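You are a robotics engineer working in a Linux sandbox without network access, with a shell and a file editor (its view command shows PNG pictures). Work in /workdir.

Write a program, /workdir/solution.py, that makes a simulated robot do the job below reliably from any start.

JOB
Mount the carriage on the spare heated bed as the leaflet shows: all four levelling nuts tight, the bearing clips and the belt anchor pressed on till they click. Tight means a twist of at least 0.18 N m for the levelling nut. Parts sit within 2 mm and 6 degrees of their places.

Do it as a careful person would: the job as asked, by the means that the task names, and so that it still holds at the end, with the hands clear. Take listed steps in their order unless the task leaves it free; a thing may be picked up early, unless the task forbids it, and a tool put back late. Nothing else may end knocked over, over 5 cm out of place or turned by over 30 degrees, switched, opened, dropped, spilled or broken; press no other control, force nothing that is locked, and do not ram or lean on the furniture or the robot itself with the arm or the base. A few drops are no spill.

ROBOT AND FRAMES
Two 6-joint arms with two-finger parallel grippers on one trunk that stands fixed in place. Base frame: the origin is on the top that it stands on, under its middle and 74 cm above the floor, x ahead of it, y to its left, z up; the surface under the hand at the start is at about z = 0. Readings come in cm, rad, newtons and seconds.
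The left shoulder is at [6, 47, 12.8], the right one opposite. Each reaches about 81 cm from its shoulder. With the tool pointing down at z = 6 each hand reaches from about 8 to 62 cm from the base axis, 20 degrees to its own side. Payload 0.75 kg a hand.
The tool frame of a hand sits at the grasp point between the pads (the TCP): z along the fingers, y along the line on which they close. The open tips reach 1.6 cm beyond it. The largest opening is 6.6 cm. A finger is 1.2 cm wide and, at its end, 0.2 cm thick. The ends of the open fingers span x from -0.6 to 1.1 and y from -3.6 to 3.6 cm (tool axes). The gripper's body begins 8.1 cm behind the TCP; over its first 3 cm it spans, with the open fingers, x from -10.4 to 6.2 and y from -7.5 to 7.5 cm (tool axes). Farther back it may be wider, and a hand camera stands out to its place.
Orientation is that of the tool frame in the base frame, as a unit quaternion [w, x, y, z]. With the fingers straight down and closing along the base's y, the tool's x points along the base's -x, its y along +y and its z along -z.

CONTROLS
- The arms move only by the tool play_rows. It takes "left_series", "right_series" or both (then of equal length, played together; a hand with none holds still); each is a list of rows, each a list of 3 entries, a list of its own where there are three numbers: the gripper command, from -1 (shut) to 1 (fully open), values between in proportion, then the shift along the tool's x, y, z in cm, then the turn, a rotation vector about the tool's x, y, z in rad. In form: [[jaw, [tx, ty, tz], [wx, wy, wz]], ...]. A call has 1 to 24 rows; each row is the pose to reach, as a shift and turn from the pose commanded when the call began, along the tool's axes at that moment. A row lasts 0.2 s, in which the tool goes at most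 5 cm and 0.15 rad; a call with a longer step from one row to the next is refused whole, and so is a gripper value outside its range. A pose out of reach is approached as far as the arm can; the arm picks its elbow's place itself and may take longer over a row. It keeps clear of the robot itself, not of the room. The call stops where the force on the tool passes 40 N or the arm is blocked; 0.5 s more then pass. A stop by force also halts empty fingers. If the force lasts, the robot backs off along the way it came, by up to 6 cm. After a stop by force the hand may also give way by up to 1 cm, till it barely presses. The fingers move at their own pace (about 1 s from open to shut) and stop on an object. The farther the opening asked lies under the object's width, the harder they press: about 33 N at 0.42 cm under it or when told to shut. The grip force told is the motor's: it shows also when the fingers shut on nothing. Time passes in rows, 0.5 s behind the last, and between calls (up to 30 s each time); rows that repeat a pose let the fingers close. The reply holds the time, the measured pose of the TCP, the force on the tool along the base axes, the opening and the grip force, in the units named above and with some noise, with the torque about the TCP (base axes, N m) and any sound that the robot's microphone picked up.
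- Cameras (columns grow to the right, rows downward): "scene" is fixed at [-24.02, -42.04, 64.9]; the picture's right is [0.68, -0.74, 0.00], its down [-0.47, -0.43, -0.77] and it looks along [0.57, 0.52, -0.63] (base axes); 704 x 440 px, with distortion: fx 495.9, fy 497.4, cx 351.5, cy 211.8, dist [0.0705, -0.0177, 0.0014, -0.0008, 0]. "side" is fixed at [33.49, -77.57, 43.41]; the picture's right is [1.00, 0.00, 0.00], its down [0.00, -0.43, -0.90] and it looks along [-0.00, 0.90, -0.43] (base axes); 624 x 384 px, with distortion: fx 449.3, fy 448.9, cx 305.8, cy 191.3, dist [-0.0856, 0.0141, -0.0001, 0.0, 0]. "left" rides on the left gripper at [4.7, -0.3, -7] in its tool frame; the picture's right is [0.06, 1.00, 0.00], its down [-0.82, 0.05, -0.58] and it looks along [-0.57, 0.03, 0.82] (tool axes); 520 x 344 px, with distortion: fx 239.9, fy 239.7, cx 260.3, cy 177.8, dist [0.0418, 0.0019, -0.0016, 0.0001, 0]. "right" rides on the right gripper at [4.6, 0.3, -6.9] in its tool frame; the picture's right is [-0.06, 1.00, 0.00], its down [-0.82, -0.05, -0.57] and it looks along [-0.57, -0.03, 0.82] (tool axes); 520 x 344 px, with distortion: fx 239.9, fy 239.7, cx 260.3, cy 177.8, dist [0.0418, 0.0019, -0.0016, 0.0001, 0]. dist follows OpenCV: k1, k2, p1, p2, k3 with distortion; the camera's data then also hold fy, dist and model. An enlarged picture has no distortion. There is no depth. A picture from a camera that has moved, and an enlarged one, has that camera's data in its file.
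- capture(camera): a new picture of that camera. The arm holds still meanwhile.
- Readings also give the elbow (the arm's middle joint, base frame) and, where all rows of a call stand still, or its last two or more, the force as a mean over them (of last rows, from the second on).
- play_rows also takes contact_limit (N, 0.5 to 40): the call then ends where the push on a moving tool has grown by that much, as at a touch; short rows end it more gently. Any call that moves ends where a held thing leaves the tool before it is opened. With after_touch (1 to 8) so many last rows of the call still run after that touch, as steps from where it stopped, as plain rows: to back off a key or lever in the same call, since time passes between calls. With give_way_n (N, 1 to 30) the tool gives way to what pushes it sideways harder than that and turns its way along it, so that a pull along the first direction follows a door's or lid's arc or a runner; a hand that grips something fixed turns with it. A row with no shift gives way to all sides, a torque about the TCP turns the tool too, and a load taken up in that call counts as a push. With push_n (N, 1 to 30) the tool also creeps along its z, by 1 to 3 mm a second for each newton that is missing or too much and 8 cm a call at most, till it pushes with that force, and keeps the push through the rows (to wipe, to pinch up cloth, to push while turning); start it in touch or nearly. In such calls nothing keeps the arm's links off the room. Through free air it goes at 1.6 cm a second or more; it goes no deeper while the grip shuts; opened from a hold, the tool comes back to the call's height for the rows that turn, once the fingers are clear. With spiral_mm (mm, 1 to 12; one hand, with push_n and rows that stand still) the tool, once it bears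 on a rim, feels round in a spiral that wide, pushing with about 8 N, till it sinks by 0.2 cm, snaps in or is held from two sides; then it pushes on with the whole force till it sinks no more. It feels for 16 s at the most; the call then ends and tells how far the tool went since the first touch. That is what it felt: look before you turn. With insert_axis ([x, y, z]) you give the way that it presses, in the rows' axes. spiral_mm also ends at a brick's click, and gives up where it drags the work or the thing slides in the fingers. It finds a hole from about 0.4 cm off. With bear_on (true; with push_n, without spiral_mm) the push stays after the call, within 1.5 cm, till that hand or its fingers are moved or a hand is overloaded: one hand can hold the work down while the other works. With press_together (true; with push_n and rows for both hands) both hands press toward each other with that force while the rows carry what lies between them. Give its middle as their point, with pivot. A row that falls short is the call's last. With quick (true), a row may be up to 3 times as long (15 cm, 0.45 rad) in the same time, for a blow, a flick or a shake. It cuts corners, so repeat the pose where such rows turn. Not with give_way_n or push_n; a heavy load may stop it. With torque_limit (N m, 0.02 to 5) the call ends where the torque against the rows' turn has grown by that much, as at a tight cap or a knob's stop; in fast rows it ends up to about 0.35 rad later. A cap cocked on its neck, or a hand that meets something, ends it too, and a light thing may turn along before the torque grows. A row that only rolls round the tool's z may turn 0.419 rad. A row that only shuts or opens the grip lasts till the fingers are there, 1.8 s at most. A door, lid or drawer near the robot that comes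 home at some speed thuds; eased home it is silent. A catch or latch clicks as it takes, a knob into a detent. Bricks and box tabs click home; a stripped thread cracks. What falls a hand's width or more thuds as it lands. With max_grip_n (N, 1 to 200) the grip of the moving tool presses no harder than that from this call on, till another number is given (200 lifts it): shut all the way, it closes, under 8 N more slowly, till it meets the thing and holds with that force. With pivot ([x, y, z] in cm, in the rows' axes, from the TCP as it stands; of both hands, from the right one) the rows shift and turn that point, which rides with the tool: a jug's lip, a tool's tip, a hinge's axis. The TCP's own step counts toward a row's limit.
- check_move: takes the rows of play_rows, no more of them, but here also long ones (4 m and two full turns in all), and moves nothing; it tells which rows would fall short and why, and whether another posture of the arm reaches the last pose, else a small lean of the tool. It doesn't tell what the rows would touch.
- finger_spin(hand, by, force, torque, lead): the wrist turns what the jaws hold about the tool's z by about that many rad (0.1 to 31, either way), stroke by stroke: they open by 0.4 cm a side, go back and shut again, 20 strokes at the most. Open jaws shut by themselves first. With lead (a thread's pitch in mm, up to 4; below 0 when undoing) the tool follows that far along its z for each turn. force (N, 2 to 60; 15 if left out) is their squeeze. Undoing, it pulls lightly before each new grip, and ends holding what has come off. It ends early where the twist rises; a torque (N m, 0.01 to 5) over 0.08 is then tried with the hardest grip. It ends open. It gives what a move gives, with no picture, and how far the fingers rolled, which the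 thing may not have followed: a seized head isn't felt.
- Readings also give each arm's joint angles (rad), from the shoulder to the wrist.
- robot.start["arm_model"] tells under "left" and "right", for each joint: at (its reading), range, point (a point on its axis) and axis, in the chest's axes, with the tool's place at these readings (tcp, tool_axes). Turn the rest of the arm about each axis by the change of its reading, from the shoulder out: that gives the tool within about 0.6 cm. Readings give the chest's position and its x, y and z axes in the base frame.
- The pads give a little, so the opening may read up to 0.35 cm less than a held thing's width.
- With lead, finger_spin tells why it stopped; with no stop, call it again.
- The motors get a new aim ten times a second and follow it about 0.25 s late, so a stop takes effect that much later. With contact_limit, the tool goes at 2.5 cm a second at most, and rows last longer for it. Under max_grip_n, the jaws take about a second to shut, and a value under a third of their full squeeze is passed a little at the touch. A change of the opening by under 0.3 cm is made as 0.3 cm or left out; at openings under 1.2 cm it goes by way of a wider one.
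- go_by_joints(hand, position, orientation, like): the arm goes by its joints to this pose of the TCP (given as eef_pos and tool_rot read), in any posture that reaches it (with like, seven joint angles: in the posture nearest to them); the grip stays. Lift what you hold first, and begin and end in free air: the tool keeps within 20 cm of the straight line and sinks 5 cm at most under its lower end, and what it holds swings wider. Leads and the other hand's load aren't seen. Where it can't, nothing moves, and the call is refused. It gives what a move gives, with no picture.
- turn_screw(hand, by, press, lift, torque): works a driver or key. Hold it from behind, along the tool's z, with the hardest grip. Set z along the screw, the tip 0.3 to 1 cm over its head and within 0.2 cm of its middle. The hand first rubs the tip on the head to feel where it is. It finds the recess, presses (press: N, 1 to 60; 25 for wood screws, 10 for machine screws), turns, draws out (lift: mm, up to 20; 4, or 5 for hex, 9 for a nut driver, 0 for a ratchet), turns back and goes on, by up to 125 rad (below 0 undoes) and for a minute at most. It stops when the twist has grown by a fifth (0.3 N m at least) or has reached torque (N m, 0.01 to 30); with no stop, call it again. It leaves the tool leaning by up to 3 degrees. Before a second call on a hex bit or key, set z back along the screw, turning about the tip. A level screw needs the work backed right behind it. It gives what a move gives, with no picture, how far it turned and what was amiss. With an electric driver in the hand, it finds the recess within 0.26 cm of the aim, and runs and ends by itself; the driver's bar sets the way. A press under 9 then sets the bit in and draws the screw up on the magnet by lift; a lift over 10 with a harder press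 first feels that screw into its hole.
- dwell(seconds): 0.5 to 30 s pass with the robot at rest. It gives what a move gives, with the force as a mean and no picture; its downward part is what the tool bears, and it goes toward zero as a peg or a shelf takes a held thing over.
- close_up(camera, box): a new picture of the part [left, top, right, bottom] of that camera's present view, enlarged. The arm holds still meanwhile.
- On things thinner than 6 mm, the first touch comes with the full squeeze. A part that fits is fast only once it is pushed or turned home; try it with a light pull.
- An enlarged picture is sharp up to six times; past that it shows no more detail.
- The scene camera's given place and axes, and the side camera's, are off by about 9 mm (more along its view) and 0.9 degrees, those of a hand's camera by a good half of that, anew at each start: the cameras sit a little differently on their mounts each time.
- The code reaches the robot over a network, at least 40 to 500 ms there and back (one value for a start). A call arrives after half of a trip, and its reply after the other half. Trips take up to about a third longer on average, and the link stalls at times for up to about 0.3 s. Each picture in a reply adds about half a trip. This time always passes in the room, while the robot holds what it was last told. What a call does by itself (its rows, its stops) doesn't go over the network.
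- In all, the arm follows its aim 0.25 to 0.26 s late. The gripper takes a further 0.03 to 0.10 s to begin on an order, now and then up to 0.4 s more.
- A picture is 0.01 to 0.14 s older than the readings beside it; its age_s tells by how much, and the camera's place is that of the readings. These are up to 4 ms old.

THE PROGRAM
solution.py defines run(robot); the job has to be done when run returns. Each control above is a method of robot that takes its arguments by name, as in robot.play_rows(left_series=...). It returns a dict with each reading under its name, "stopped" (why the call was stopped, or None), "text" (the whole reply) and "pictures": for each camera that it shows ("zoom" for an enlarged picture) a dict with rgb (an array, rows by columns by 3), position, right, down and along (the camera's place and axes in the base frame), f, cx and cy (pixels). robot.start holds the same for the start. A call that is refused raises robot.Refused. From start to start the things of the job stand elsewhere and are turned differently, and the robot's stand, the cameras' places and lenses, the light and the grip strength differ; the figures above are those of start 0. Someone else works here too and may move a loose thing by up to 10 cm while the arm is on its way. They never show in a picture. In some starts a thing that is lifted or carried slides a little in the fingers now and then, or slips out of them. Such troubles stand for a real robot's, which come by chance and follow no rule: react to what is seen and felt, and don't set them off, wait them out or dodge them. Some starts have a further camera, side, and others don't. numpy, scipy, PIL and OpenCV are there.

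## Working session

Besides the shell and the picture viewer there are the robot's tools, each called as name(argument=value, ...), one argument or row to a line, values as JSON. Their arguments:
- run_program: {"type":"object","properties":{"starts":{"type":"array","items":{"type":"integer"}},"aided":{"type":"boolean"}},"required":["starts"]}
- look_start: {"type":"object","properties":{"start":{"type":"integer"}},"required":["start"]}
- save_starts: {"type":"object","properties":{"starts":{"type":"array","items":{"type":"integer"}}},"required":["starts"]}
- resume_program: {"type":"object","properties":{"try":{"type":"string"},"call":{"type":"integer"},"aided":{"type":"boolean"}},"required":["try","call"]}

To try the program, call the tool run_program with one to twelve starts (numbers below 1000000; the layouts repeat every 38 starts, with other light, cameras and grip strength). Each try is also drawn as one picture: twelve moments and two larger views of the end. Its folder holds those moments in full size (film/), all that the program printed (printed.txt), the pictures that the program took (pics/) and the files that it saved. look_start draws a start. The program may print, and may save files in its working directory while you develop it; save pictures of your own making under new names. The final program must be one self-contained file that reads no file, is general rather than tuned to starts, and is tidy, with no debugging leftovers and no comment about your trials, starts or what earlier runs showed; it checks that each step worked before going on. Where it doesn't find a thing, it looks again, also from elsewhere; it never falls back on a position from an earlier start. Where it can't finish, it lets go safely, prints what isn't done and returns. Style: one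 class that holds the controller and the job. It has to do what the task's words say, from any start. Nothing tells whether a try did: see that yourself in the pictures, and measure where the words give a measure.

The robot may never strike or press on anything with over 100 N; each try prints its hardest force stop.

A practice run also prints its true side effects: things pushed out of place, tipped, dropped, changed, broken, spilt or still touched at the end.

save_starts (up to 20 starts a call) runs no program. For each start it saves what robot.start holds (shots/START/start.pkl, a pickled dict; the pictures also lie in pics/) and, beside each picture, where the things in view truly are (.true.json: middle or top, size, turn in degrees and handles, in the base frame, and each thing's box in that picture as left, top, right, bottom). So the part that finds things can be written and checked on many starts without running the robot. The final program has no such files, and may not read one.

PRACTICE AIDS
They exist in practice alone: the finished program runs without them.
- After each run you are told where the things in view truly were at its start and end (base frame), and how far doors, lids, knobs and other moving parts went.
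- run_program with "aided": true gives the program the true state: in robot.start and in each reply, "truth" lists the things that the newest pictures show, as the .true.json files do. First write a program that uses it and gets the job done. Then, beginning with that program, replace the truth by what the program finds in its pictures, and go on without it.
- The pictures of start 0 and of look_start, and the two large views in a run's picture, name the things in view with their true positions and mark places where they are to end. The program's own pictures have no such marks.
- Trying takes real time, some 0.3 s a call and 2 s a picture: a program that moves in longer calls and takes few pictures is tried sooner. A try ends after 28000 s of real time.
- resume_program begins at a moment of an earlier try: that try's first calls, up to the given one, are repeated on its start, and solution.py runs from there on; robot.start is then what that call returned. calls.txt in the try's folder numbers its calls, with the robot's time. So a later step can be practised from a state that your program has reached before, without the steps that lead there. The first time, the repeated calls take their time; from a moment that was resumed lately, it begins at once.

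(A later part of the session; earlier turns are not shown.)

```bash
cd /workdir; cat src/a_geometry.py src/b_shapes.py
```

```text
"""Mounts the carriage set on the spare heated bed, in the order of the leaflet.

Lengths are in cm, angles in rad, and poses are 4 x 4 matrices. Both arms first calibrate
themselves on the bed. Every part is then found, gripped and guided home by fitting its
outline in the pictures of the hand cameras.
"""
from itertools import product
from types import SimpleNamespace as Record

import cv2
import numpy as np
from scipy.optimize import least_squares
from scipy.spatial.transform import Rotation

# ---------------------------------------------------------------------------------- poses

X, Y, Z = 0, 1, 2
DEG = np.pi / 180
CORNERS = [(-1, -1), (1, 1), (-1, 1), (1, -1)]


def pose(rotation=np.eye(3), place=(0, 0, 0)):
    out = np.eye(4)
    out[:3, :3], out[:3, 3] = rotation, place
    return out


def shift(x=0, y=0, z=0):
    return pose(place=(x, y, z))


def turn(axis, angle):
    """Turn about a coordinate axis; an array of angles gives an array of poses."""
    out = np.zeros(np.shape(angle) + (4, 4))
    i, j = (axis + 1) % 3, (axis + 2) % 3
    out[..., 3, 3] = out[..., axis, axis] = 1
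    out[..., i, i] = out[..., j, j] = np.cos(angle)
    out[..., j, i], out[..., i, j] = np.sin(angle), -np.sin(angle)
    return out


def twist(vector):
    """Pose from a shift and a rotation vector."""
    return pose(Rotation.from_rotvec(vector[3:]).as_matrix(), vector[:3])


def untwist(frame):
    return np.concatenate([frame[..., :3, 3], Rotation.from_matrix(frame[..., :3, :3]).as_rotvec()], -1)


def inv(frame):
    return np.linalg.inv(frame)


def apply(frame, points):
    return np.asarray(points) @ frame[:3, :3].T + frame[:3, 3]


def length(vectors):
    return np.linalg.norm(vectors, axis=-1)


def unit(vectors):
    return vectors / np.maximum(length(vectors), 1e-9)[..., None]


def beside(points, half):
    """Level distance of points from a rectangle round the origin; below zero inside it."""
    over = np.abs(points[..., :2]) - half
    return length(np.maximum(over, 0)) + np.minimum(over.max(-1), 0)


def heading(frame):
    return np.arctan2(frame[1, 0], frame[0, 0])


def tilt(frame):
    """Angle between the z axis of a pose and that of its parent."""
    return np.arccos(np.clip(frame[2, 2], -1, 1))


def jacobian(function, at, step=1e-5):
    value = function(at)
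    return np.array([(function(at + step * way) - value) / step for way in np.eye(len(at))]).T


# ----------------------------------------------------------------------------------- arms

SIDE = {"left": 1, "right": -1}
DOWN = turn(Y, np.pi)
LINKS = [(Z, (0, 0, 0)), (Y, (0, 0, 0)), (Y, (5.95, 0, 30)), (Z, (0, 0, 20)), (Y, (0, 0, 10)), (Z, (0, 0, 19.975))]
JOINT_RANGE = np.array([[-1.0, -1.7, 0.40, -1.6, 0.3, -2.95], [2.2, 1.15, 3.0, 1.6, 2.1, 2.95]])
LINK_MASSES = [(1, 0.8, (2, 0, 21)), (2, 0.8, (0, 0, 10)), (3, 0.4, (0, 0, 5)), (5, 0.8, (0, 0, -10.5))]
CAMERA_MOUNT = {
    hand: pose(Rotation.from_matrix([[0.06 * s, -0.817, -0.574], [0.998, 0.049 * s, 0.034 * s],
                                     [0, -0.575, 0.818]]).as_matrix(), (4.7, -0.27 * s, -6.9))
    for hand, s in SIDE.items()}
SHOULDER = np.eye(6)[1]
TIP = np.array([0.35, 0, 1.6])
FULL_OPENING = 6.6


def shoulder(hand):
    return np.array([6, 47 * SIDE[hand], 12.8])


def link_frames(hand, joints):
    """Poses of the six links, the last being the tool's, at one or many sets of joint angles."""
    frame, frames = shift(*shoulder(hand)), []
    for k, (axis, offset) in enumerate(LINKS):
        frame = frame @ shift(*offset) @ turn(axis, joints[..., k] * (1 if axis == Y else -SIDE[hand]))
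        frames.append(frame)
    return frames


def forward(hand, joints):
    return link_frames(hand, joints)[-1]


def inverse(hand, tool):
    """Joint angles that give a tool pose with the elbow up, or None beyond the arm's length."""
    side = SIDE[hand]
    wrist = apply(tool, (0, 0, -19.975)) - shoulder(hand)
    upper, lower, crank = np.hypot(5.95, 30), 30, np.arctan2(5.95, 30)
    cosine = (wrist @ wrist - upper ** 2 - lower ** 2) / (2 * upper * lower)
    if abs(cosine) >= 1:
        return None
    bend, swing = np.arccos(cosine), np.arctan2(wrist[1], wrist[0])
    lean = np.arctan2(length(wrist[:2]), wrist[2]) - np.arctan2(lower * np.sin(bend), upper + lower * cosine)
    rest = inv(turn(Z, swing) @ turn(Y, lean + bend)) @ tool
    roll, pitch, spin = Rotation.from_matrix(rest[:3, :3]).as_euler("ZYZ")
    return np.array([-side * swing, lean - crank, bend + crank, -side * roll, pitch, -side * spin])


def arm_is_clear(hand, joints):
    """The left elbow must not swing out past the wall beside its foot, nor either forearm reach across the trunk."""
    swing, upper_arm, forearm = joints[0], 30 * np.sin(joints[1]), 30 * np.sin(joints[1] + joints[2])
    return (hand == "right" or -upper_arm * np.sin(swing) < 6) and (swing < 1.63 or upper_arm + forearm < 36)


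def joint_torques(hand, joints, loads):
    """Torques (N m) on the joints from forces (N), each given with its link and its point there."""
    frames, torques = link_frames(hand, joints), np.zeros(6)
    for link, force, point in loads:
        for k in range(link + 1):
            axis = frames[k][:3, LINKS[k][0]] * (1 if LINKS[k][0] == Y else -SIDE[hand])
            torques[k] += axis @ np.cross(apply(frames[link], point) - frames[k][:3, 3], force) / 100
    return torques


def joint_slack(hand, joints, payload):
    """How far each joint lies from its command while it is driven up, and while it is driven down."""
    weights = [(link, (0, 0, -9.81 * mass), point) for link, mass, point in LINK_MASSES + [(5, payload, TIP)]]
    load = joint_torques(hand, joints, weights)
    rising = np.array([-3.2, -2, -3, -2.5, -4.3, -4.3]) + np.array([0, 0.8, 0, 15, 0, 0]) * load
    falling = np.array([3.2, 15, 14, 2.5, 4.3, 4.3]) + np.array([0, 3, 0, 15, 0, 0]) * load
    return rising / 1000, falling / 1000


def hand_points(opening):
    """Points on the fingers and round the gripper's body, in tool axes."""
    half = opening / 2
    points = []
    for z in (1.6, 0.6, -0.6, -2, -3.5):
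        grow = (1.6 - z) / 4.6
        xs = np.linspace(-0.2 - 1.6 * grow, 0.9 + 0.9 * grow, 3)
        points += product(xs, np.outer((-1, 1), (half + 0.4 * grow, half + 0.2 + 1.9 * grow)).ravel(), [z])
    points += product((-3, 0, 3), (-7.5, -5, -2.5, 0, 2.5, 5, 7.5), (-8, -11, -14))
    points += product((-10.4, -7, 6.2), (-3, 0, 3), (-8, -11, -14))
    points += product([6.2], (-2, 2), [-6.5])
    return np.array(points)


# --------------------------------------------------------------------------------- shapes

COLOURS = {"wood": (190, 135, 85), "nest": (225, 175, 105), "bed": (190, 40, 55), "black": (50, 48, 48),
           "steel": (170, 165, 160), "hole": (35, 20, 15), "spacer": (125, 48, 35), "nut": (235, 200, 50),
           "clip": (230, 105, 25), "anchor": (55, 85, 190), "bearing": (175, 170, 160)}
MATERIALS = list(COLOURS)
# Each material's stretch of (log red/green, log blue/green), counted from the colour of the table.
CHROMA = {"wood": [(-0.03, 0.04), (0.03, -0.11)], "bed": [(0.3, 0.42), (1.3, 0.55)],
          "spacer": [(0.36, 0.1), (0.62, -0.14)], "nut": [(-0.2, -0.5), (-0.05, -1.6)],
          "clip": [(0.16, -0.15), (0.5, -1.0)], "anchor": [(-0.35, 0.8), (-0.9, 1.25)],
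          "bearing": [(-0.16, 0.2), (-0.3, 0.42)]}
HUES = list(CHROMA)


def box(xs, ys, zs, material):
    """A solid is a convex prism: its base polygon, the way to its other end, and its material."""
    (x0, x1), (y0, y1) = sorted(xs), sorted(ys)
    base = [(x0, y0, zs[0]), (x1, y0, zs[0]), (x1, y1, zs[0]), (x0, y1, zs[0])]
    return np.array(base, float), np.array([0, 0, zs[1] - zs[0]], float), material


def cylinder(x, y, radius, zs, material, sides=24):
    angles = (np.arange(sides) + 0.5) * 2 * np.pi / sides
    radius *= 1 + (np.pi / sides) ** 2 / 3
    base = np.c_[x + radius * np.cos(angles), y + radius * np.sin(angles), np.full(sides, zs[0])]
    return base, np.array([0, 0, zs[1] - zs[0]], float), material


def moved(frame, solids):
    return [(apply(frame, base), frame[:3, :3] @ way, material) for base, way, material in solids]


def nest_solids():
    """The nest in which the bed lies loose, from the middle of the bed's top; x runs along the long side."""
    solids = [box((-12.47, 12.47), (-9.97, 9.97), (-1.05, -0.3), "nest")]
    for a, b in CORNERS:
        solids += [cylinder(11.8 * a, 9.3 * b, 0.4, (-0.3, -0.25), "steel", 16),
                   box((6.03 * a, 9.47 * a), (8.57 * b, 9.77 * b), (-0.3, 0.25), "nest"),
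                   box((11.07 * a, 12.27 * a), (4.03 * b, 6.97 * b), (-0.3, 0.25), "nest")]
    return solids


def carriage_solids():
    """The carriage, from the middle of its plate's top. Of its steel parts only the tops show: their sides mirror."""
    plate = (-0.4, 0)
    solids = [box((-4, 4), (-1.4, 1.4), plate, "black"), box((-0.79, 0.79), (-0.49, 0.49), (0.8, 0.88), "steel")]
    for a in (-1, 1):
        solids += [box((-11.1, 11.1), (6.4 * a, 8.6 * a), plate, "black"),
                   box((3.5 * a, 6.9 * a), (-7, 7), plate, "black")]
    for (x, y), a in product(CRADLES, (-1, 1)):
        solids += [box((x + 0.81 * a, x + 1.09 * a), (y - 1.19, y + 1.19), (0.74, 0.78), "steel"),
                   box((x - 1.08, x + 1.08), (y + 1.26 * a, y + 1.49 * a), (0.3, 0.34), "steel")]
        solids += [box((x + 1.15 * a, x + 1.47 * a), (y + 0.88 * b, y + 1.2 * b), (0.48, 0.52), "steel") for b in (-1, 1)]
    return solids


def bearing_solids():
    solids = [cylinder(0, 0, 0.75, (-1.17, 1.17), "bearing"), cylinder(0, 0, 0.6, (-1.18, 1.18), "hole", 16)]
    solids += [cylinder(0, 0, 0.755, (z - 0.06, z + 0.06), "hole") for z in (-RING, RING)]
    return moved(shift(z=0.75) @ turn(X, np.pi / 2), solids)


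BED_HEIGHT, STUD_HEIGHT, RING = 1.1, 3.6, 0.8
STUDS = [(10 * a, 7.5 * b) for a, b in CORNERS]
CRADLES = [(5.2 * a, 3.4 * b) for a, b in CORNERS]
# The small parts are drawn from the middle of their underside, as they sit in the assembly.
SOLIDS = {
    "nest": nest_solids(),
    "bed": [box((-10.97, 10.97), (-8.47, 8.47), (-0.3, 0), "bed")]
    + [cylinder(x, y, 0.2, (0, STUD_HEIGHT - 0.2), "steel", 12) for x, y in STUDS],
    "carriage": carriage_solids(),
    "spacer": [cylinder(0, 0, 0.8, (0.05, 1.75), "spacer"), cylinder(0, 0, 0.225, (0, 1.77), "hole", 16)],
    "nut": [cylinder(0, 0, 1.68, (0.01, 0.99), "nut"), cylinder(0, 0, 0.39, (0.005, 0.995), "wood", 16),
            cylinder(0, 0, 0.235, (0, 1), "hole", 16)],
    "bearing": bearing_solids(),
    "clip": [box((-1.44, 1.44), (-0.8, 0.8), (1.6, 1.88), "clip")]
    + [box((1.15 * a, 1.44 * a), (-0.8, 0.8), (0, 1.6), "clip") for a in (-1, 1)],
    "anchor": [box((-1.24, 1.24), (-0.94, 0.94), (0.005, 1.48), "anchor"), box((-0.9, 0.9), (-0.61, 0.61), (0, 0.5), "hole")]
    + [box((0.165 * a, 1.24 * a), (-0.94, 0.94), (1.48, 2.18), "anchor") for a in (-1, 1)],
}


def shape(solids, backdrop=()):
    """Faces and edges of some solids. Those of the backdrop only hide them or lie behind them."""
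    every = list(solids) + list(backdrop)
    faces = max(len(base) for base, _, _ in every) + 2
    normals, offsets = np.zeros((len(every), faces, 3)), np.ones((len(every), faces))
    starts, ends, owners, middles = [], [], [], []
    for k, (base, way, _) in enumerate(every):
        n, following, middle = len(base), np.roll(base, -1, 0), base.mean(0) + way / 2
        outward = unit(np.r_[np.cross(following - base, way), [-way, way]])
        anchors = np.r_[base, [base[0], base[0] + way]]
        outward *= np.sign(((anchors - middle) * outward).sum(1))[:, None]
        normals[k, :n + 2], offsets[k, :n + 2] = outward, (outward * anchors).sum(1)
        middles.append(middle)
        if k < len(solids):
            i = np.arange(n)
            starts += [base, base + way, base]
            ends += [following, following + way, base + way]
            owners += [np.c_[np.full(n, k), i, other] for other in (np.full(n, n), np.full(n, n + 1), (i - 1) % n)]
    return Record(normals=normals, offsets=offsets, starts=np.concatenate(starts), ends=np.concatenate(ends),
                  owners=np.concatenate(owners), middles=np.array(middles),
                  materials=np.array([MATERIALS.index(solid[2]) for solid in every] + [0]))


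def cast(body, eye, points):
    """The solid (-1 for none) that the ray to each point meets first, and the shade of that face."""
    rays = (points - eye).astype(np.float32)
    slope = (rays @ body.normals.reshape(-1, 3).T.astype(np.float32)).reshape(len(rays), *body.offsets.shape)
    slope[slope == 0] = 1e-9
    depth = (body.offsets - body.normals @ eye).astype(np.float32) / slope
    entries = np.where(slope < 0, depth, 0)
    near, far = entries.max(2), np.where(slope > 0, depth, 1e9).min(2)
    near = np.where((near > 0) & (near < far), near, np.inf)
    solid, ray = near.argmin(1), np.arange(len(rays))
    hit = np.isfinite(near[ray, solid])
    upward = body.normals[solid, entries[ray, solid].argmax(1), 2]
    return np.where(hit, solid, -1), np.where(hit, 0.55 + 0.45 * np.clip(upward, 0, 1), 1)


def subset(record, chosen):
    return Record(**{name: values[chosen] for name, values in vars(record).items()})


def corners_of(solids):
    return np.concatenate([np.r_[base, base + way] for base, way, _ in solids])


def resting(kind, rotation, righted=None):
    """A way for a part to lie: its pose over the point of the floor under its middle.

    A part that has tipped over has a rest to which a quarter turn rights it, and a side that then comes on top.
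    """
    corners = apply(rotation, corners_of(SOLIDS[kind]))
    low, high = corners.min(0), corners.max(0)
    frame = shift(*-(low + high)[:2] / 2, -low[2]) @ rotation
    solids = moved(frame, SOLIDS[kind])
    size = high - low
    is_round = abs(size[0] - size[1]) < 0.02
    top = righted and (rotation @ inv(righted.frame))[:3, 2]
    return Record(frame=frame, size=size, round=is_round, body=shape(solids), solids=solids, righted=righted,
                  side=righted and round(np.arctan2(top[1], top[0]) / DEG) % 360,
                  blocks=[((0, 0), size[0] / 2, size[2]) if is_round else (size[:2] / 2, 0, size[2])],
                  hulls=[corners_of([solid]) for solid in solids if solid[2] != "hole"])


def rests(kind):
    """All ways for a part to lie, the upright one first."""
    upright = resting(kind, np.eye(4))
    on_side = resting(kind, turn(X, np.pi / 2), upright)
    ways = [upright, on_side, resting(kind, turn(Y, np.pi / 2), upright), resting(kind, turn(X, np.pi), on_side)]
    return ways[:{"nut": 1, "spacer": 2, "bearing": 2}.get(kind)]


RESTS = {kind: rests(kind) for kind in ("spacer", "nut", "bearing", "clip", "anchor")}
TOOTH = np.array([(1.49, -0.22, 0.01), (1.7, -0.085, 0.01), (1.7, 0.085, 0.01), (1.49, 0.22, 0.01)]), np.array([0, 0, 0.98]), "nut"
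TOOTH_ANGLE = 2 * np.pi / 14
TOOTHED_NUT = shape([cylinder(0, 0, 1.53, (0.011, 0.989), "nut", 28)] + SOLIDS["nut"][1:]
                    + [moved(turn(Z, k * TOOTH_ANGLE), [TOOTH])[0] for k in range(14)])
# The carriage is held by its post, so that is the size which a grip has to reckon with.
CARRIAGE = Record(size=np.array([1.6, 1, 0.9]), round=False, righted=None, body=shape(SOLIDS["carriage"]),
                  solids=SOLIDS["carriage"], blocks=[((11.1, 8.6), 0, 0), ((6.7, 4.9), 0, 0.9)],
                  hulls=[corners_of([solid]) for solid in SOLIDS["carriage"]])
```

```bash
cd /workdir; cat src/c_vision.py
```

```text
# --------------------------------------------------------------------------------- vision

FINGER_EDGE = np.array([(1.8, 2.08, -3), (0.85, 0.12, 1.6), (0.85, 0, 1.6), (-0.16, 0, 1.6), (-1.8, 0.45, -3)])
FINGER_HULLS = [np.r_[FINGER_EDGE, [(-3, 0.8, -6.5), (2.4, 3.3, -6), (-2, 4, -6)]],
                np.array(list(product((-2, 2.3), (0.7, 5), (-3.3, -6))))]
GRID = np.arange(-90.0, 91)


def make_view(picture, wood):
    axes = np.array([picture["right"], picture["down"], picture["along"]], float).T
    image = picture["rgb"].astype(np.float32)
    lens = picture.get("dist")
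    return Record(image=image, wood=wood, free=np.ones(image.shape[:2], np.uint8),
                  focal=np.array([picture["f"], picture.get("fy", picture["f"])]),
                  centre=np.array([picture["cx"], picture["cy"]]),
                  lens=np.zeros(5) if lens is None else np.array(lens, float),
                  pose=pose(Rotation.from_matrix(axes).as_matrix(), picture["position"]))


def project(view, frame, points):
    """Pixels of points that are given in a frame."""
    seen = apply(inv(view.pose) @ frame, points)
    x, y = np.moveaxis(np.clip(seen[..., :2] / np.maximum(seen[..., 2:], 1e-3), -4, 4), -1, 0)
    k1, k2, p1, p2, k3 = view.lens
    r = np.minimum(x * x + y * y, 2)
    gain = 1 + r * (k1 + r * (k2 + r * k3))
    bent = [x * gain + 2 * p1 * x * y + p2 * (r + 2 * x * x), y * gain + p1 * (r + 2 * y * y) + 2 * p2 * x * y]
    return np.stack(bent, -1) * view.focal + view.centre


def to_level(view, pixels, height):
    """Where the rays through some pixels come down to a height; far away if they never do."""
    flat = (np.array(pixels, float) - view.centre) / view.focal
    flat = cv2.undistortPoints(flat.reshape(-1, 1, 2), np.eye(3), view.lens)[:, 0]
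    rays, eye = np.c_[flat, np.ones(len(flat))] @ view.pose[:3, :3].T, view.pose[:3, 3]
    return eye + rays * ((height - eye[2]) / np.minimum(rays[:, 2:], -1e-3))


def shows(view, pixels):
    """Which pixels lie inside the picture and are not behind the hand."""
    rows, columns = view.free.shape
    u, v = np.moveaxis(np.round(pixels).astype(int), -1, 0)
    inside = (u > 2) & (u < columns - 3) & (v > 2) & (v < rows - 3)
    return inside & (view.free[np.clip(v, 0, rows - 1), np.clip(u, 0, columns - 1)] > 0)


def sample(image, pixels):
    pixels = pixels.astype(np.float32)
    return cv2.remap(image, pixels[..., 0], pixels[..., 1], cv2.INTER_LINEAR, borderMode=cv2.BORDER_REPLICATE)


def silhouette(view, frame, hulls, margin=0):
    mask = np.zeros_like(view.free)
    for points in hulls:
        hull = cv2.convexHull(np.round(project(view, frame, points) * 16).astype(np.int32))
        cv2.fillConvexPoly(mask, hull, 1, shift=4)
    return cv2.dilate(mask, np.ones((2 * margin + 1,) * 2))


def log_chroma(colours):
    logs = np.log(colours + 6)
    return np.stack([logs[..., 0] - logs[..., 1], logs[..., 2] - logs[..., 1]], -1)


def wood_chroma(picture):
    chroma = log_chroma(picture["rgb"].astype(np.float32)).reshape(-1, 2)
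    middle = np.array([0.28, -0.37])
    for radius in (0.2, 0.12, 0.12):
        near = length(chroma - middle) < radius
        middle = np.median(chroma[near], 0) if near.mean() > 0.02 else middle
    return middle


def hue_distances(view, colours):
    """How far colours lie from each material of CHROMA."""
    chroma = (log_chroma(colours) - view.wood).astype(np.float32)[..., None, :]
    start, end = np.array(list(CHROMA.values()), np.float32).transpose(1, 0, 2)
    # A part is pale only where it shines; in the shade such a colour is wood that the part lights up.
    shade = np.clip(np.log(np.percentile(view.image[::4, ::4, 0], 75) / (colours[..., 0] + 6)), 0, 1)[..., None]
    along = ((chroma - start) * (end - start)).sum(-1) / length(end - start) ** 2
    along = np.clip(along, 0.7 * shade * np.equal(HUES, "clip"), 1 + shade * np.equal(HUES, "wood"))
    return length(chroma - start - along[..., None] * (end - start))


def hue_mask(view, name):
    """The pixels that have a material's colour."""
    if not hasattr(view, "hues"):
        distances = hue_distances(view, cv2.GaussianBlur(view.image, (0, 0), 0.8))
        view.hues = np.where(distances.min(2) < 0.3, distances.argmin(2), -1)
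    return (view.hues == HUES.index(name)).astype(np.uint8) & view.free


def paper_mask(view):
    """The pixels of wide white things."""
    wood, green = hue_mask(view, "wood") > 0, view.image[..., 1]
    white = hue_mask(view, "bearing") & (green > (1.25 * np.median(green[wood]) if wood.any() else 150))
    size = 2 * int(0.6 * view.focal[0] / view.pose[2, 3]) + 1
    white = cv2.morphologyEx(white, cv2.MORPH_CLOSE, np.ones((3, 3)))
    return cv2.dilate(cv2.morphologyEx(white, cv2.MORPH_OPEN, np.ones((size, size))), np.ones((5, 5)))


def outline(view, frame, body, spacing=5):
    """Marks, some pixels apart, on those edges of a shape that show as a clean step in colour."""
    eye = apply(inv(frame), view.pose[:3, 3])
    solid, first, second = body.owners.T
    front = body.normals @ eye > body.offsets
    crease = np.abs(body.normals[solid, first, 2] - body.normals[solid, second, 2]) > 0.7
    edges = np.flatnonzero((front[solid, first] != front[solid, second]) | (front[solid, first] & crease))
    starts, ways = body.starts[edges], body.ends[edges] - body.starts[edges]
    counts = np.ceil(length(ways) / length(starts + ways / 2 - eye) * view.focal[0] / spacing).astype(int)
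    shares = np.concatenate([(np.arange(n) + 0.5) / n for n in counts])
    starts, ways, solid = (np.repeat(values, counts, 0) for values in (starts, ways, solid[edges]))
    marks = Record(points=starts + shares[:, None] * ways, along=unit(ways), solid=solid)
    marks = subset(marks, shows(view, project(view, frame, marks.points)))
    if not len(marks.points):
        return marks
    marks.out = unit(np.cross(marks.along, marks.points - eye))
    marks.out *= np.where(((marks.points - body.middles[marks.solid]) * marks.out).sum(1) < 0, -1, 1)[:, None]
    step = 2 / view.focal[0] * length(marks.points - eye)[:, None] * marks.out
    hits, shades = zip(*[cast(body, eye, marks.points + k * step) for k in (-1, -0.1, 0.1, 1)])
    material = body.materials[np.array(hits)]
    colour = np.array(list(COLOURS.values()))[material] * np.array(shades)[..., None]
    marks.inner, marks.outer, marks.contrast = material[1], material[2], unit(colour[1] - colour[2])
    mirror = (marks.inner == MATERIALS.index("bearing")) & (marks.outer != MATERIALS.index("hole"))
    return subset(marks, (hits[1] == marks.solid) & ~mirror & (length(colour[1] - colour[2]) > 45)
                  & (length(colour[0] - colour[1]) < 30) & (length(colour[2] - colour[3]) < 30))


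def find_edges(view, frame, marks, reach):
    """Looks across each mark of an outline, up to reach pixels far, for the step that it predicts."""
    pixels = project(view, frame, marks.points)
    tangent = unit(project(view, frame, marks.points + 0.01 * marks.along) - pixels)
    normal = tangent[:, ::-1] * (1, -1)
    normal *= np.sign(((project(view, frame, marks.points + 0.01 * marks.out) - pixels) * normal).sum(1))[:, None]
    steps = np.arange(-reach - 2.5, reach + 2.51, 0.5)
    grid = pixels[:, None] + steps[:, None] * normal[:, None]
    profile = sum(sample(view.image, grid + k * tangent[:, None]) for k in (-1, 0, 1)) / 3
    change = (profile[:, 2:-6] + profile[:, 3:-5] - profile[:, 5:-3] - profile[:, 6:-2]) / 3
    strength = (change * marks.contrast[:, None]).sum(2)
    weight = np.tile(np.exp(-0.5 * (steps[4:-4] / reach) ** 2), (len(pixels), 1))
    for name in ("spacer", "nut", "clip", "anchor"):
        rim = (marks.inner == MATERIALS.index(name)) & (marks.inner != marks.outer)
        if rim.any():
            distances = hue_distances(view, profile[rim])
            lead = np.delete(distances, HUES.index(name), -1).min(-1) - distances[..., HUES.index(name)]
            member = np.clip(0.5 + lead / 0.3, 0, 1)
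            strength[rim] = length(change[rim])
            weight[rim] *= np.clip(2 * (member[:, :-8] - member[:, 8:]), 0, 1)
    before, peak, after = strength[:, :-2], strength[:, 1:-1], strength[:, 2:]
    merit = np.where((peak >= before) & (peak > after), peak * weight[:, 1:-1], 0)
    best = np.arange(len(pixels)), merit.argmax(1)
    bend = np.minimum(before[best] - 2 * peak[best] + after[best], -1e-6)
    found = pixels + (steps[5:-5][best[1]] + 0.25 * (before[best] - after[best]) / bend)[:, None] * normal
    visible = shows(view, pixels)
    edges = Record(points=marks.points, pixels=found, normal=normal, inner=marks.inner)
    return subset(edges, visible & shows(view, found) & (merit[best] > 3)), visible.sum()


def edge_errors(view, frame, edges):
    return ((project(view, frame, edges.points) - edges.pixels) * edges.normal).sum(1)


def track(view, marks_from, prior, spread, reaches=(6, 3, 2), start=None):
    """Fits a pose to a picture by its outline. The spread tells how sure the prior is, in its own axes."""
    frame, stiffness = prior if start is None else start, np.diag(1 / np.array(spread, float) ** 2)
    for reach in reaches:
        marks = marks_from(frame)
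        edges, visible = find_edges(view, frame, marks, reach) if len(marks.points) else (marks, 0)
        if len(edges.points) < 6:
            return Record(pose=prior, score=0, count=0)
        slopes = jacobian(lambda step: edge_errors(view, frame @ twist(step), edges), np.zeros(6))
        errors, step = edge_errors(view, frame, edges), np.zeros(6)
        for rounds in range(1, 7):
            scale = max(reach / 2 / rounds, 0.6)
            weights = 1 / (1 + ((errors + slopes @ step) / scale) ** 2) ** 2
            information = slopes.T @ (weights[:, None] * slopes)
            pull = slopes.T @ (weights * errors) + stiffness @ untwist(inv(prior) @ frame)
            step = -np.linalg.solve(information + stiffness, pull)
        frame = frame @ twist(step)
    count = (np.abs(edge_errors(view, frame, edges)) < max(1, view.focal[0] / 500)).sum()
    return Record(pose=frame, score=count / visible, count=count, information=information, edges=edges)


def track_shape(view, body, prior, spread, reaches=(6, 3, 2), start=None):
    return track(view, lambda frame: outline(view, frame, body), prior, spread, reaches, start)


def track_part(view, kind, body, prior, spread, reaches):
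    """Fits a part. A nut is fitted as a disc first, and then by its teeth, however they stand."""
    fit = track_shape(view, body, prior, spread, reaches)
    if kind == "nut":
        spins = turn(Z, np.arange(4) * TOOTH_ANGLE / 4)
        fits = [track_shape(view, TOOTHED_NUT, prior @ spin, (*spread[:5], 0.2), (5, 3, 2), fit.pose @ spin) for spin in spins]
        fit = max(fits, key=lambda fit: fit.count)
        fit.pose = fit.pose @ turn(Z, -heading(inv(prior) @ fit.pose))
    return fit


def find_bearing(view, frame, standing):
    """Searches round a pose for the two dark rings of a lying bearing, or for the dark end of a standing one.

    Gives the pose at which they show best, or None.
    """
    pixel = length(frame[:3, 3] - view.pose[:3, 3]) / view.focal[0]
    grey = np.log(cv2.GaussianBlur(view.image.mean(2), (0, 0), 0.035 / pixel) + 10)
    steps, top = np.arange(-1.2, 1.2, 0.06), np.array([0, 0, 2.4 if standing else 1.3])
    offsets = np.array(list(product(steps, steps, [0])))
    middles = project(view, frame, offsets + top) - project(view, frame, top)
    best = None, 0.15
    for angle in [0] if standing else np.arange(-90, 90, 5) * DEG:
        if standing:
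            lines = [top + radius * turn(Z, np.arange(12) * 30 * DEG)[:, :3, 0] for radius in (0.5, 0.69, 0.69)]
        else:
            eye = apply(inv(frame @ turn(Z, angle)), view.pose[:3, 3])
            arc = np.arctan2(eye[0], eye[2] - 0.75) + np.linspace(-1, 1, 6)
            lines = [[(0.75 * np.sin(a), y + aside, 0.75 + 0.75 * np.cos(a)) for a in arc for y in (-RING, RING)]
                     for aside in (0, -0.15, 0.15)]
        dark, left, right = (sample(grey, middles[:, None] + line) for line in project(view, frame @ turn(Z, angle), lines))
        darker = np.clip(np.minimum(left, right) - dark, -0.1, 0.7).reshape(len(offsets), -1, 2).mean(1).min(1)
        if darker.max() > best[1]:
            best = frame @ shift(*offsets[darker.argmax()]) @ turn(Z, angle), darker.max()
    return best[0]


def finger_marks(opening, eye):
    """The outline of the dark fingertips, as the hand's camera sees it."""
    points, along, away = [], [], []
    for side, (first, last, count, out) in product((-1, 1), ((0, 1, 14, 1), (2, 3, 6, -1), (4, 3, 14, -1))):
        start, end = (FINGER_EDGE[[first, last]] + (0, opening / 2, 0)) * (1, side, 1)
        points += list(np.linspace(start, end, count + 2)[1:-1])
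        along += [unit(end - start)] * count
        away += [(max(out, 0), side * out, max(out, 0))] * count
    points, along = np.array(points), np.array(along)
    out = unit(np.cross(along, points - eye))
    black = np.full(len(points), MATERIALS.index("black"))
    return Record(points=points, along=along, out=out * np.sign((out * away).sum(1))[:, None], inner=black,
                  outer=0 * black, contrast=np.tile(-unit(np.array([1, 0.6, 0.4])), (len(points), 1)))


def bed_rim(view):
    """Pixels on the border of the biggest red patch, save where the picture or a finger cuts it off."""
    mask = cv2.morphologyEx(hue_mask(view, "bed"), cv2.MORPH_OPEN, np.ones((3, 3)))
    count, labels, stats, _ = cv2.connectedComponentsWithStats(mask)
    if count < 2 or stats[1:, cv2.CC_STAT_AREA].max() < 500:
        return None
    patch = (labels == 1 + stats[1:, cv2.CC_STAT_AREA].argmax()).astype(np.uint8)
    cv2.fillConvexPoly(patch, cv2.convexHull(cv2.findNonZero(patch)), 1)
    rim = cv2.findContours(patch, cv2.RETR_EXTERNAL, cv2.CHAIN_APPROX_NONE)[0][0][::2, 0]
    true = cv2.erode(view.free, np.ones((9, 9)), borderValue=0) & cv2.dilate(mask, np.ones((5, 5)))
    rim = rim[true[rim[:, 1], rim[:, 0]] > 0]
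    return rim if len(rim) > 40 else None


def red_places(view):
    """The two poses that the bed may have if it is the biggest red patch of a picture; none without such a patch."""
    rim = bed_rim(view)
    if rim is None:
        return []
    middle, _, angle = cv2.minAreaRect(to_level(view, rim, BED_HEIGHT)[:, :2].astype(np.float32))
    return [shift(*middle, BED_HEIGHT) @ turn(Z, (angle + more) * DEG) for more in (0, 90)]


def fit_bed(view, guess):
    """Fits the bed, first to the border of its red face and then by all its edges. Gives None if it doesn't fit."""
    rim = bed_rim(view)
    if rim is None:
        return None
    points = np.r_[[view.pose[:3, 3]], to_level(view, rim, BED_HEIGHT)]

    def placed(error):
        return view.pose @ twist(error) @ inv(view.pose) @ guess

    def misses(error):
        ends = apply(inv(placed(error)), points)
        hits = ends[0] + (ends[1:] - ends[0]) * ends[0, 2] / (ends[0, 2] - ends[1:, 2:])
        return np.r_[(np.abs(hits[:, :2]) - (11, 8.5)).max(1), error[:3] * 0.3, error[3:] * 3]

    error = np.zeros(6)
    for loss, scale in (("soft_l1", 0.5), ("cauchy", 0.2)):
        error = least_squares(misses, error, loss=loss, f_scale=scale).x
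    if np.mean(np.abs(misses(error)[:-6]) < 0.5) < 0.6:
        return None
    fit = track_shape(view, shape(SOLIDS["bed"] + SOLIDS["nest"]), placed(error), [1] * 3 + [0.1] * 3, (5, 3, 2, 2))
    return fit if fit.score > 0.7 and fit.count > 120 else None


def patches(view, kind):
    """The borders of the whole patches of a part's colour."""
    mask = hue_mask(view, kind) & ~paper_mask(view) if kind == "bearing" else hue_mask(view, kind)
    mask = cv2.morphologyEx(mask, cv2.MORPH_OPEN, np.ones((3, 3)))
    if kind == "bearing":
        mask = cv2.morphologyEx(mask, cv2.MORPH_CLOSE, np.ones((5, 5)))
    clear = cv2.erode(view.free, np.ones((3, 3)), borderValue=0)
    for border in cv2.findContours(mask, cv2.RETR_LIST, cv2.CHAIN_APPROX_NONE)[0]:
        if cv2.contourArea(border, True) < -20 and clear[border[:, 0, 1], border[:, 0, 0]].mean() > 0.93:
            yield border[:, 0]


def overlap(view, border, rest, frame):
    """Slides a part over its floor to cover a patch. Gives the pose and the share that they have in common."""
    scale, middle = 48 / np.ptp(border, axis=0).max(), border.mean(0)

    def paint(polygons):
        canvas = np.zeros((96, 96), np.uint8)
        for polygon in polygons:
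            cv2.fillPoly(canvas, [np.round(((polygon - middle) * scale + 48) * 16).astype(np.int32)], 1, shift=4)
        return canvas

    def centre(canvas):
        moments = cv2.moments(canvas, True)
        return (np.array([moments["m10"], moments["m01"]]) / max(moments["m00"], 1) - 48) / scale + middle

    patch = cv2.dilate(paint([border]), np.ones((int(scale / 2) * 2 + 1,) * 2))
    for _ in range(2):
        covered = paint([cv2.convexHull(project(view, frame, hull).astype(np.float32))[:, 0] for hull in rest.hulls])
        ends = to_level(view, [centre(patch), centre(covered)], frame[2, 3] + rest.size[2] / 2)
        frame = shift(*ends[0] - ends[1]) @ frame
    return frame, (patch & covered).sum() / (patch | covered).sum()


def guesses(view, border, kind, floor):
    """The ways in which a part could lie so as to make a patch, the likeliest first."""
    middle = to_level(view, [border.mean(0)], floor + 0.8)[0]
    depth = apply(inv(view.pose), middle)[2]
    area = (cv2.contourArea(border) + len(border) / 2) * depth ** 3 / view.focal[0] ** 2 / length(middle - view.pose[:3, 3])
    if not (5 < area < 14 if kind == "nut" else 1.3 < area < 9):
        return []
    found = []
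    for rest in RESTS[kind]:
        lopsided = kind in ("clip", "anchor") and rest.righted is RESTS[kind][0]
        for first in (0, 180)[:1 + lopsided]:
            angles = [0] if rest.round else np.arange(first, first + 180, 12) * DEG
            fits = [overlap(view, border, rest, shift(*middle[:2], floor) @ turn(Z, angle)) for angle in angles]
            frame, share = max(fits, key=lambda fit: fit[1])
            found.append(Record(kind=kind, rest=rest, pose=frame, share=share))
    return sorted(found, key=lambda guess: -guess.share)


def stands_alone(view, border):
    """Whether a patch is surrounded by bare table or paper."""
    ring = (border - border.mean(0)) * 1.3 + 4 * unit(border - border.mean(0)) + border.mean(0)
    u, v = np.round(ring[shows(view, ring)]).astype(int).T
    return (hue_mask(view, "wood") | paper_mask(view))[v, u].sum() > 0.55 * len(u)


def far_edge(views, nearest):
    """For each y of GRID, the x at which a leaflet stands on the table, at nearest or beyond."""
    cells = np.stack(np.broadcast_arrays(GRID[:, None], GRID, 0), -1)
    votes = np.zeros(cells.shape[:2])
    for view in views:
        pixels, green = project(view, np.eye(4), cells), view.image[..., 1]
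        pale = hue_mask(view, "bearing") & (green > 0.7 * np.median(green[view.free > 0]))
        votes += shows(view, pixels) * sample((pale & view.unknown) - 2.0 * hue_mask(view, "wood"), pixels)
    blocked = cv2.morphologyEx((votes > 0).astype(np.uint8), cv2.MORPH_CLOSE, np.ones((3, 5)))
    blocked = cv2.morphologyEx(blocked, cv2.MORPH_OPEN, np.ones((1, 9)))
    blocked[GRID < nearest], blocked[-1] = 0, 1
    return cv2.erode(GRID[blocked.argmax(0)][None] - 0.5, np.ones((1, 5)))[0]


def rough_carriage(view):
    """The level pose in which the carriage's plate best covers the dark pixels of a picture."""
    axis, near = np.arange(-10, 80, 0.5), np.arange(-15, 15.1, 0.5)
    pixels = project(view, np.eye(4), np.stack(np.broadcast_arrays(axis[:, None], axis, 1.6), -1))
    red = cv2.GaussianBlur(view.image[..., 0], (0, 0), 1)
    dark = red < 0.4 * np.percentile(red[view.free > 0], 75)
    votes = (shows(view, pixels) * sample(2 * dark.astype(np.float32) - 1, pixels)).astype(np.float32)
    best = -np.inf, None
    for angle in np.arange(0, 180, 3) * DEG:
        x, y, _ = np.abs(apply(turn(Z, -angle), np.stack(np.broadcast_arrays(near[:, None], near, 0), -1))).transpose(2, 0, 1)
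        plate = (x < 11.1) & (y < 8.6) & ((y > 6.4) | (x < 6.9) & ((x > 3.5) | (y < 1.4)))
        beside = (x < 12.6) & (y < 10.1) & ~plate
        scores = cv2.filter2D(votes, -1, plate / plate.sum() - beside / beside.sum(), borderType=cv2.BORDER_CONSTANT)
        if scores.max() > best[0]:
            i, j = np.unravel_index(scores.argmax(), scores.shape)
            best = scores.max(), shift(axis[i], axis[j], 1.6) @ turn(Z, angle)
    return best[1]


def bare_table(views):
    """The cells of GRID that the pictures show to be bare wood."""
    cells = np.stack(np.broadcast_arrays(GRID[:, None], GRID, 0), -1)
    votes = np.zeros(cells.shape[:2])
    for view in views:
        pixels = project(view, np.eye(4), cells)
        votes += shows(view, pixels) * sample(hue_mask(view, "wood") - np.float32(0.4), pixels)
    return votes > 0
```

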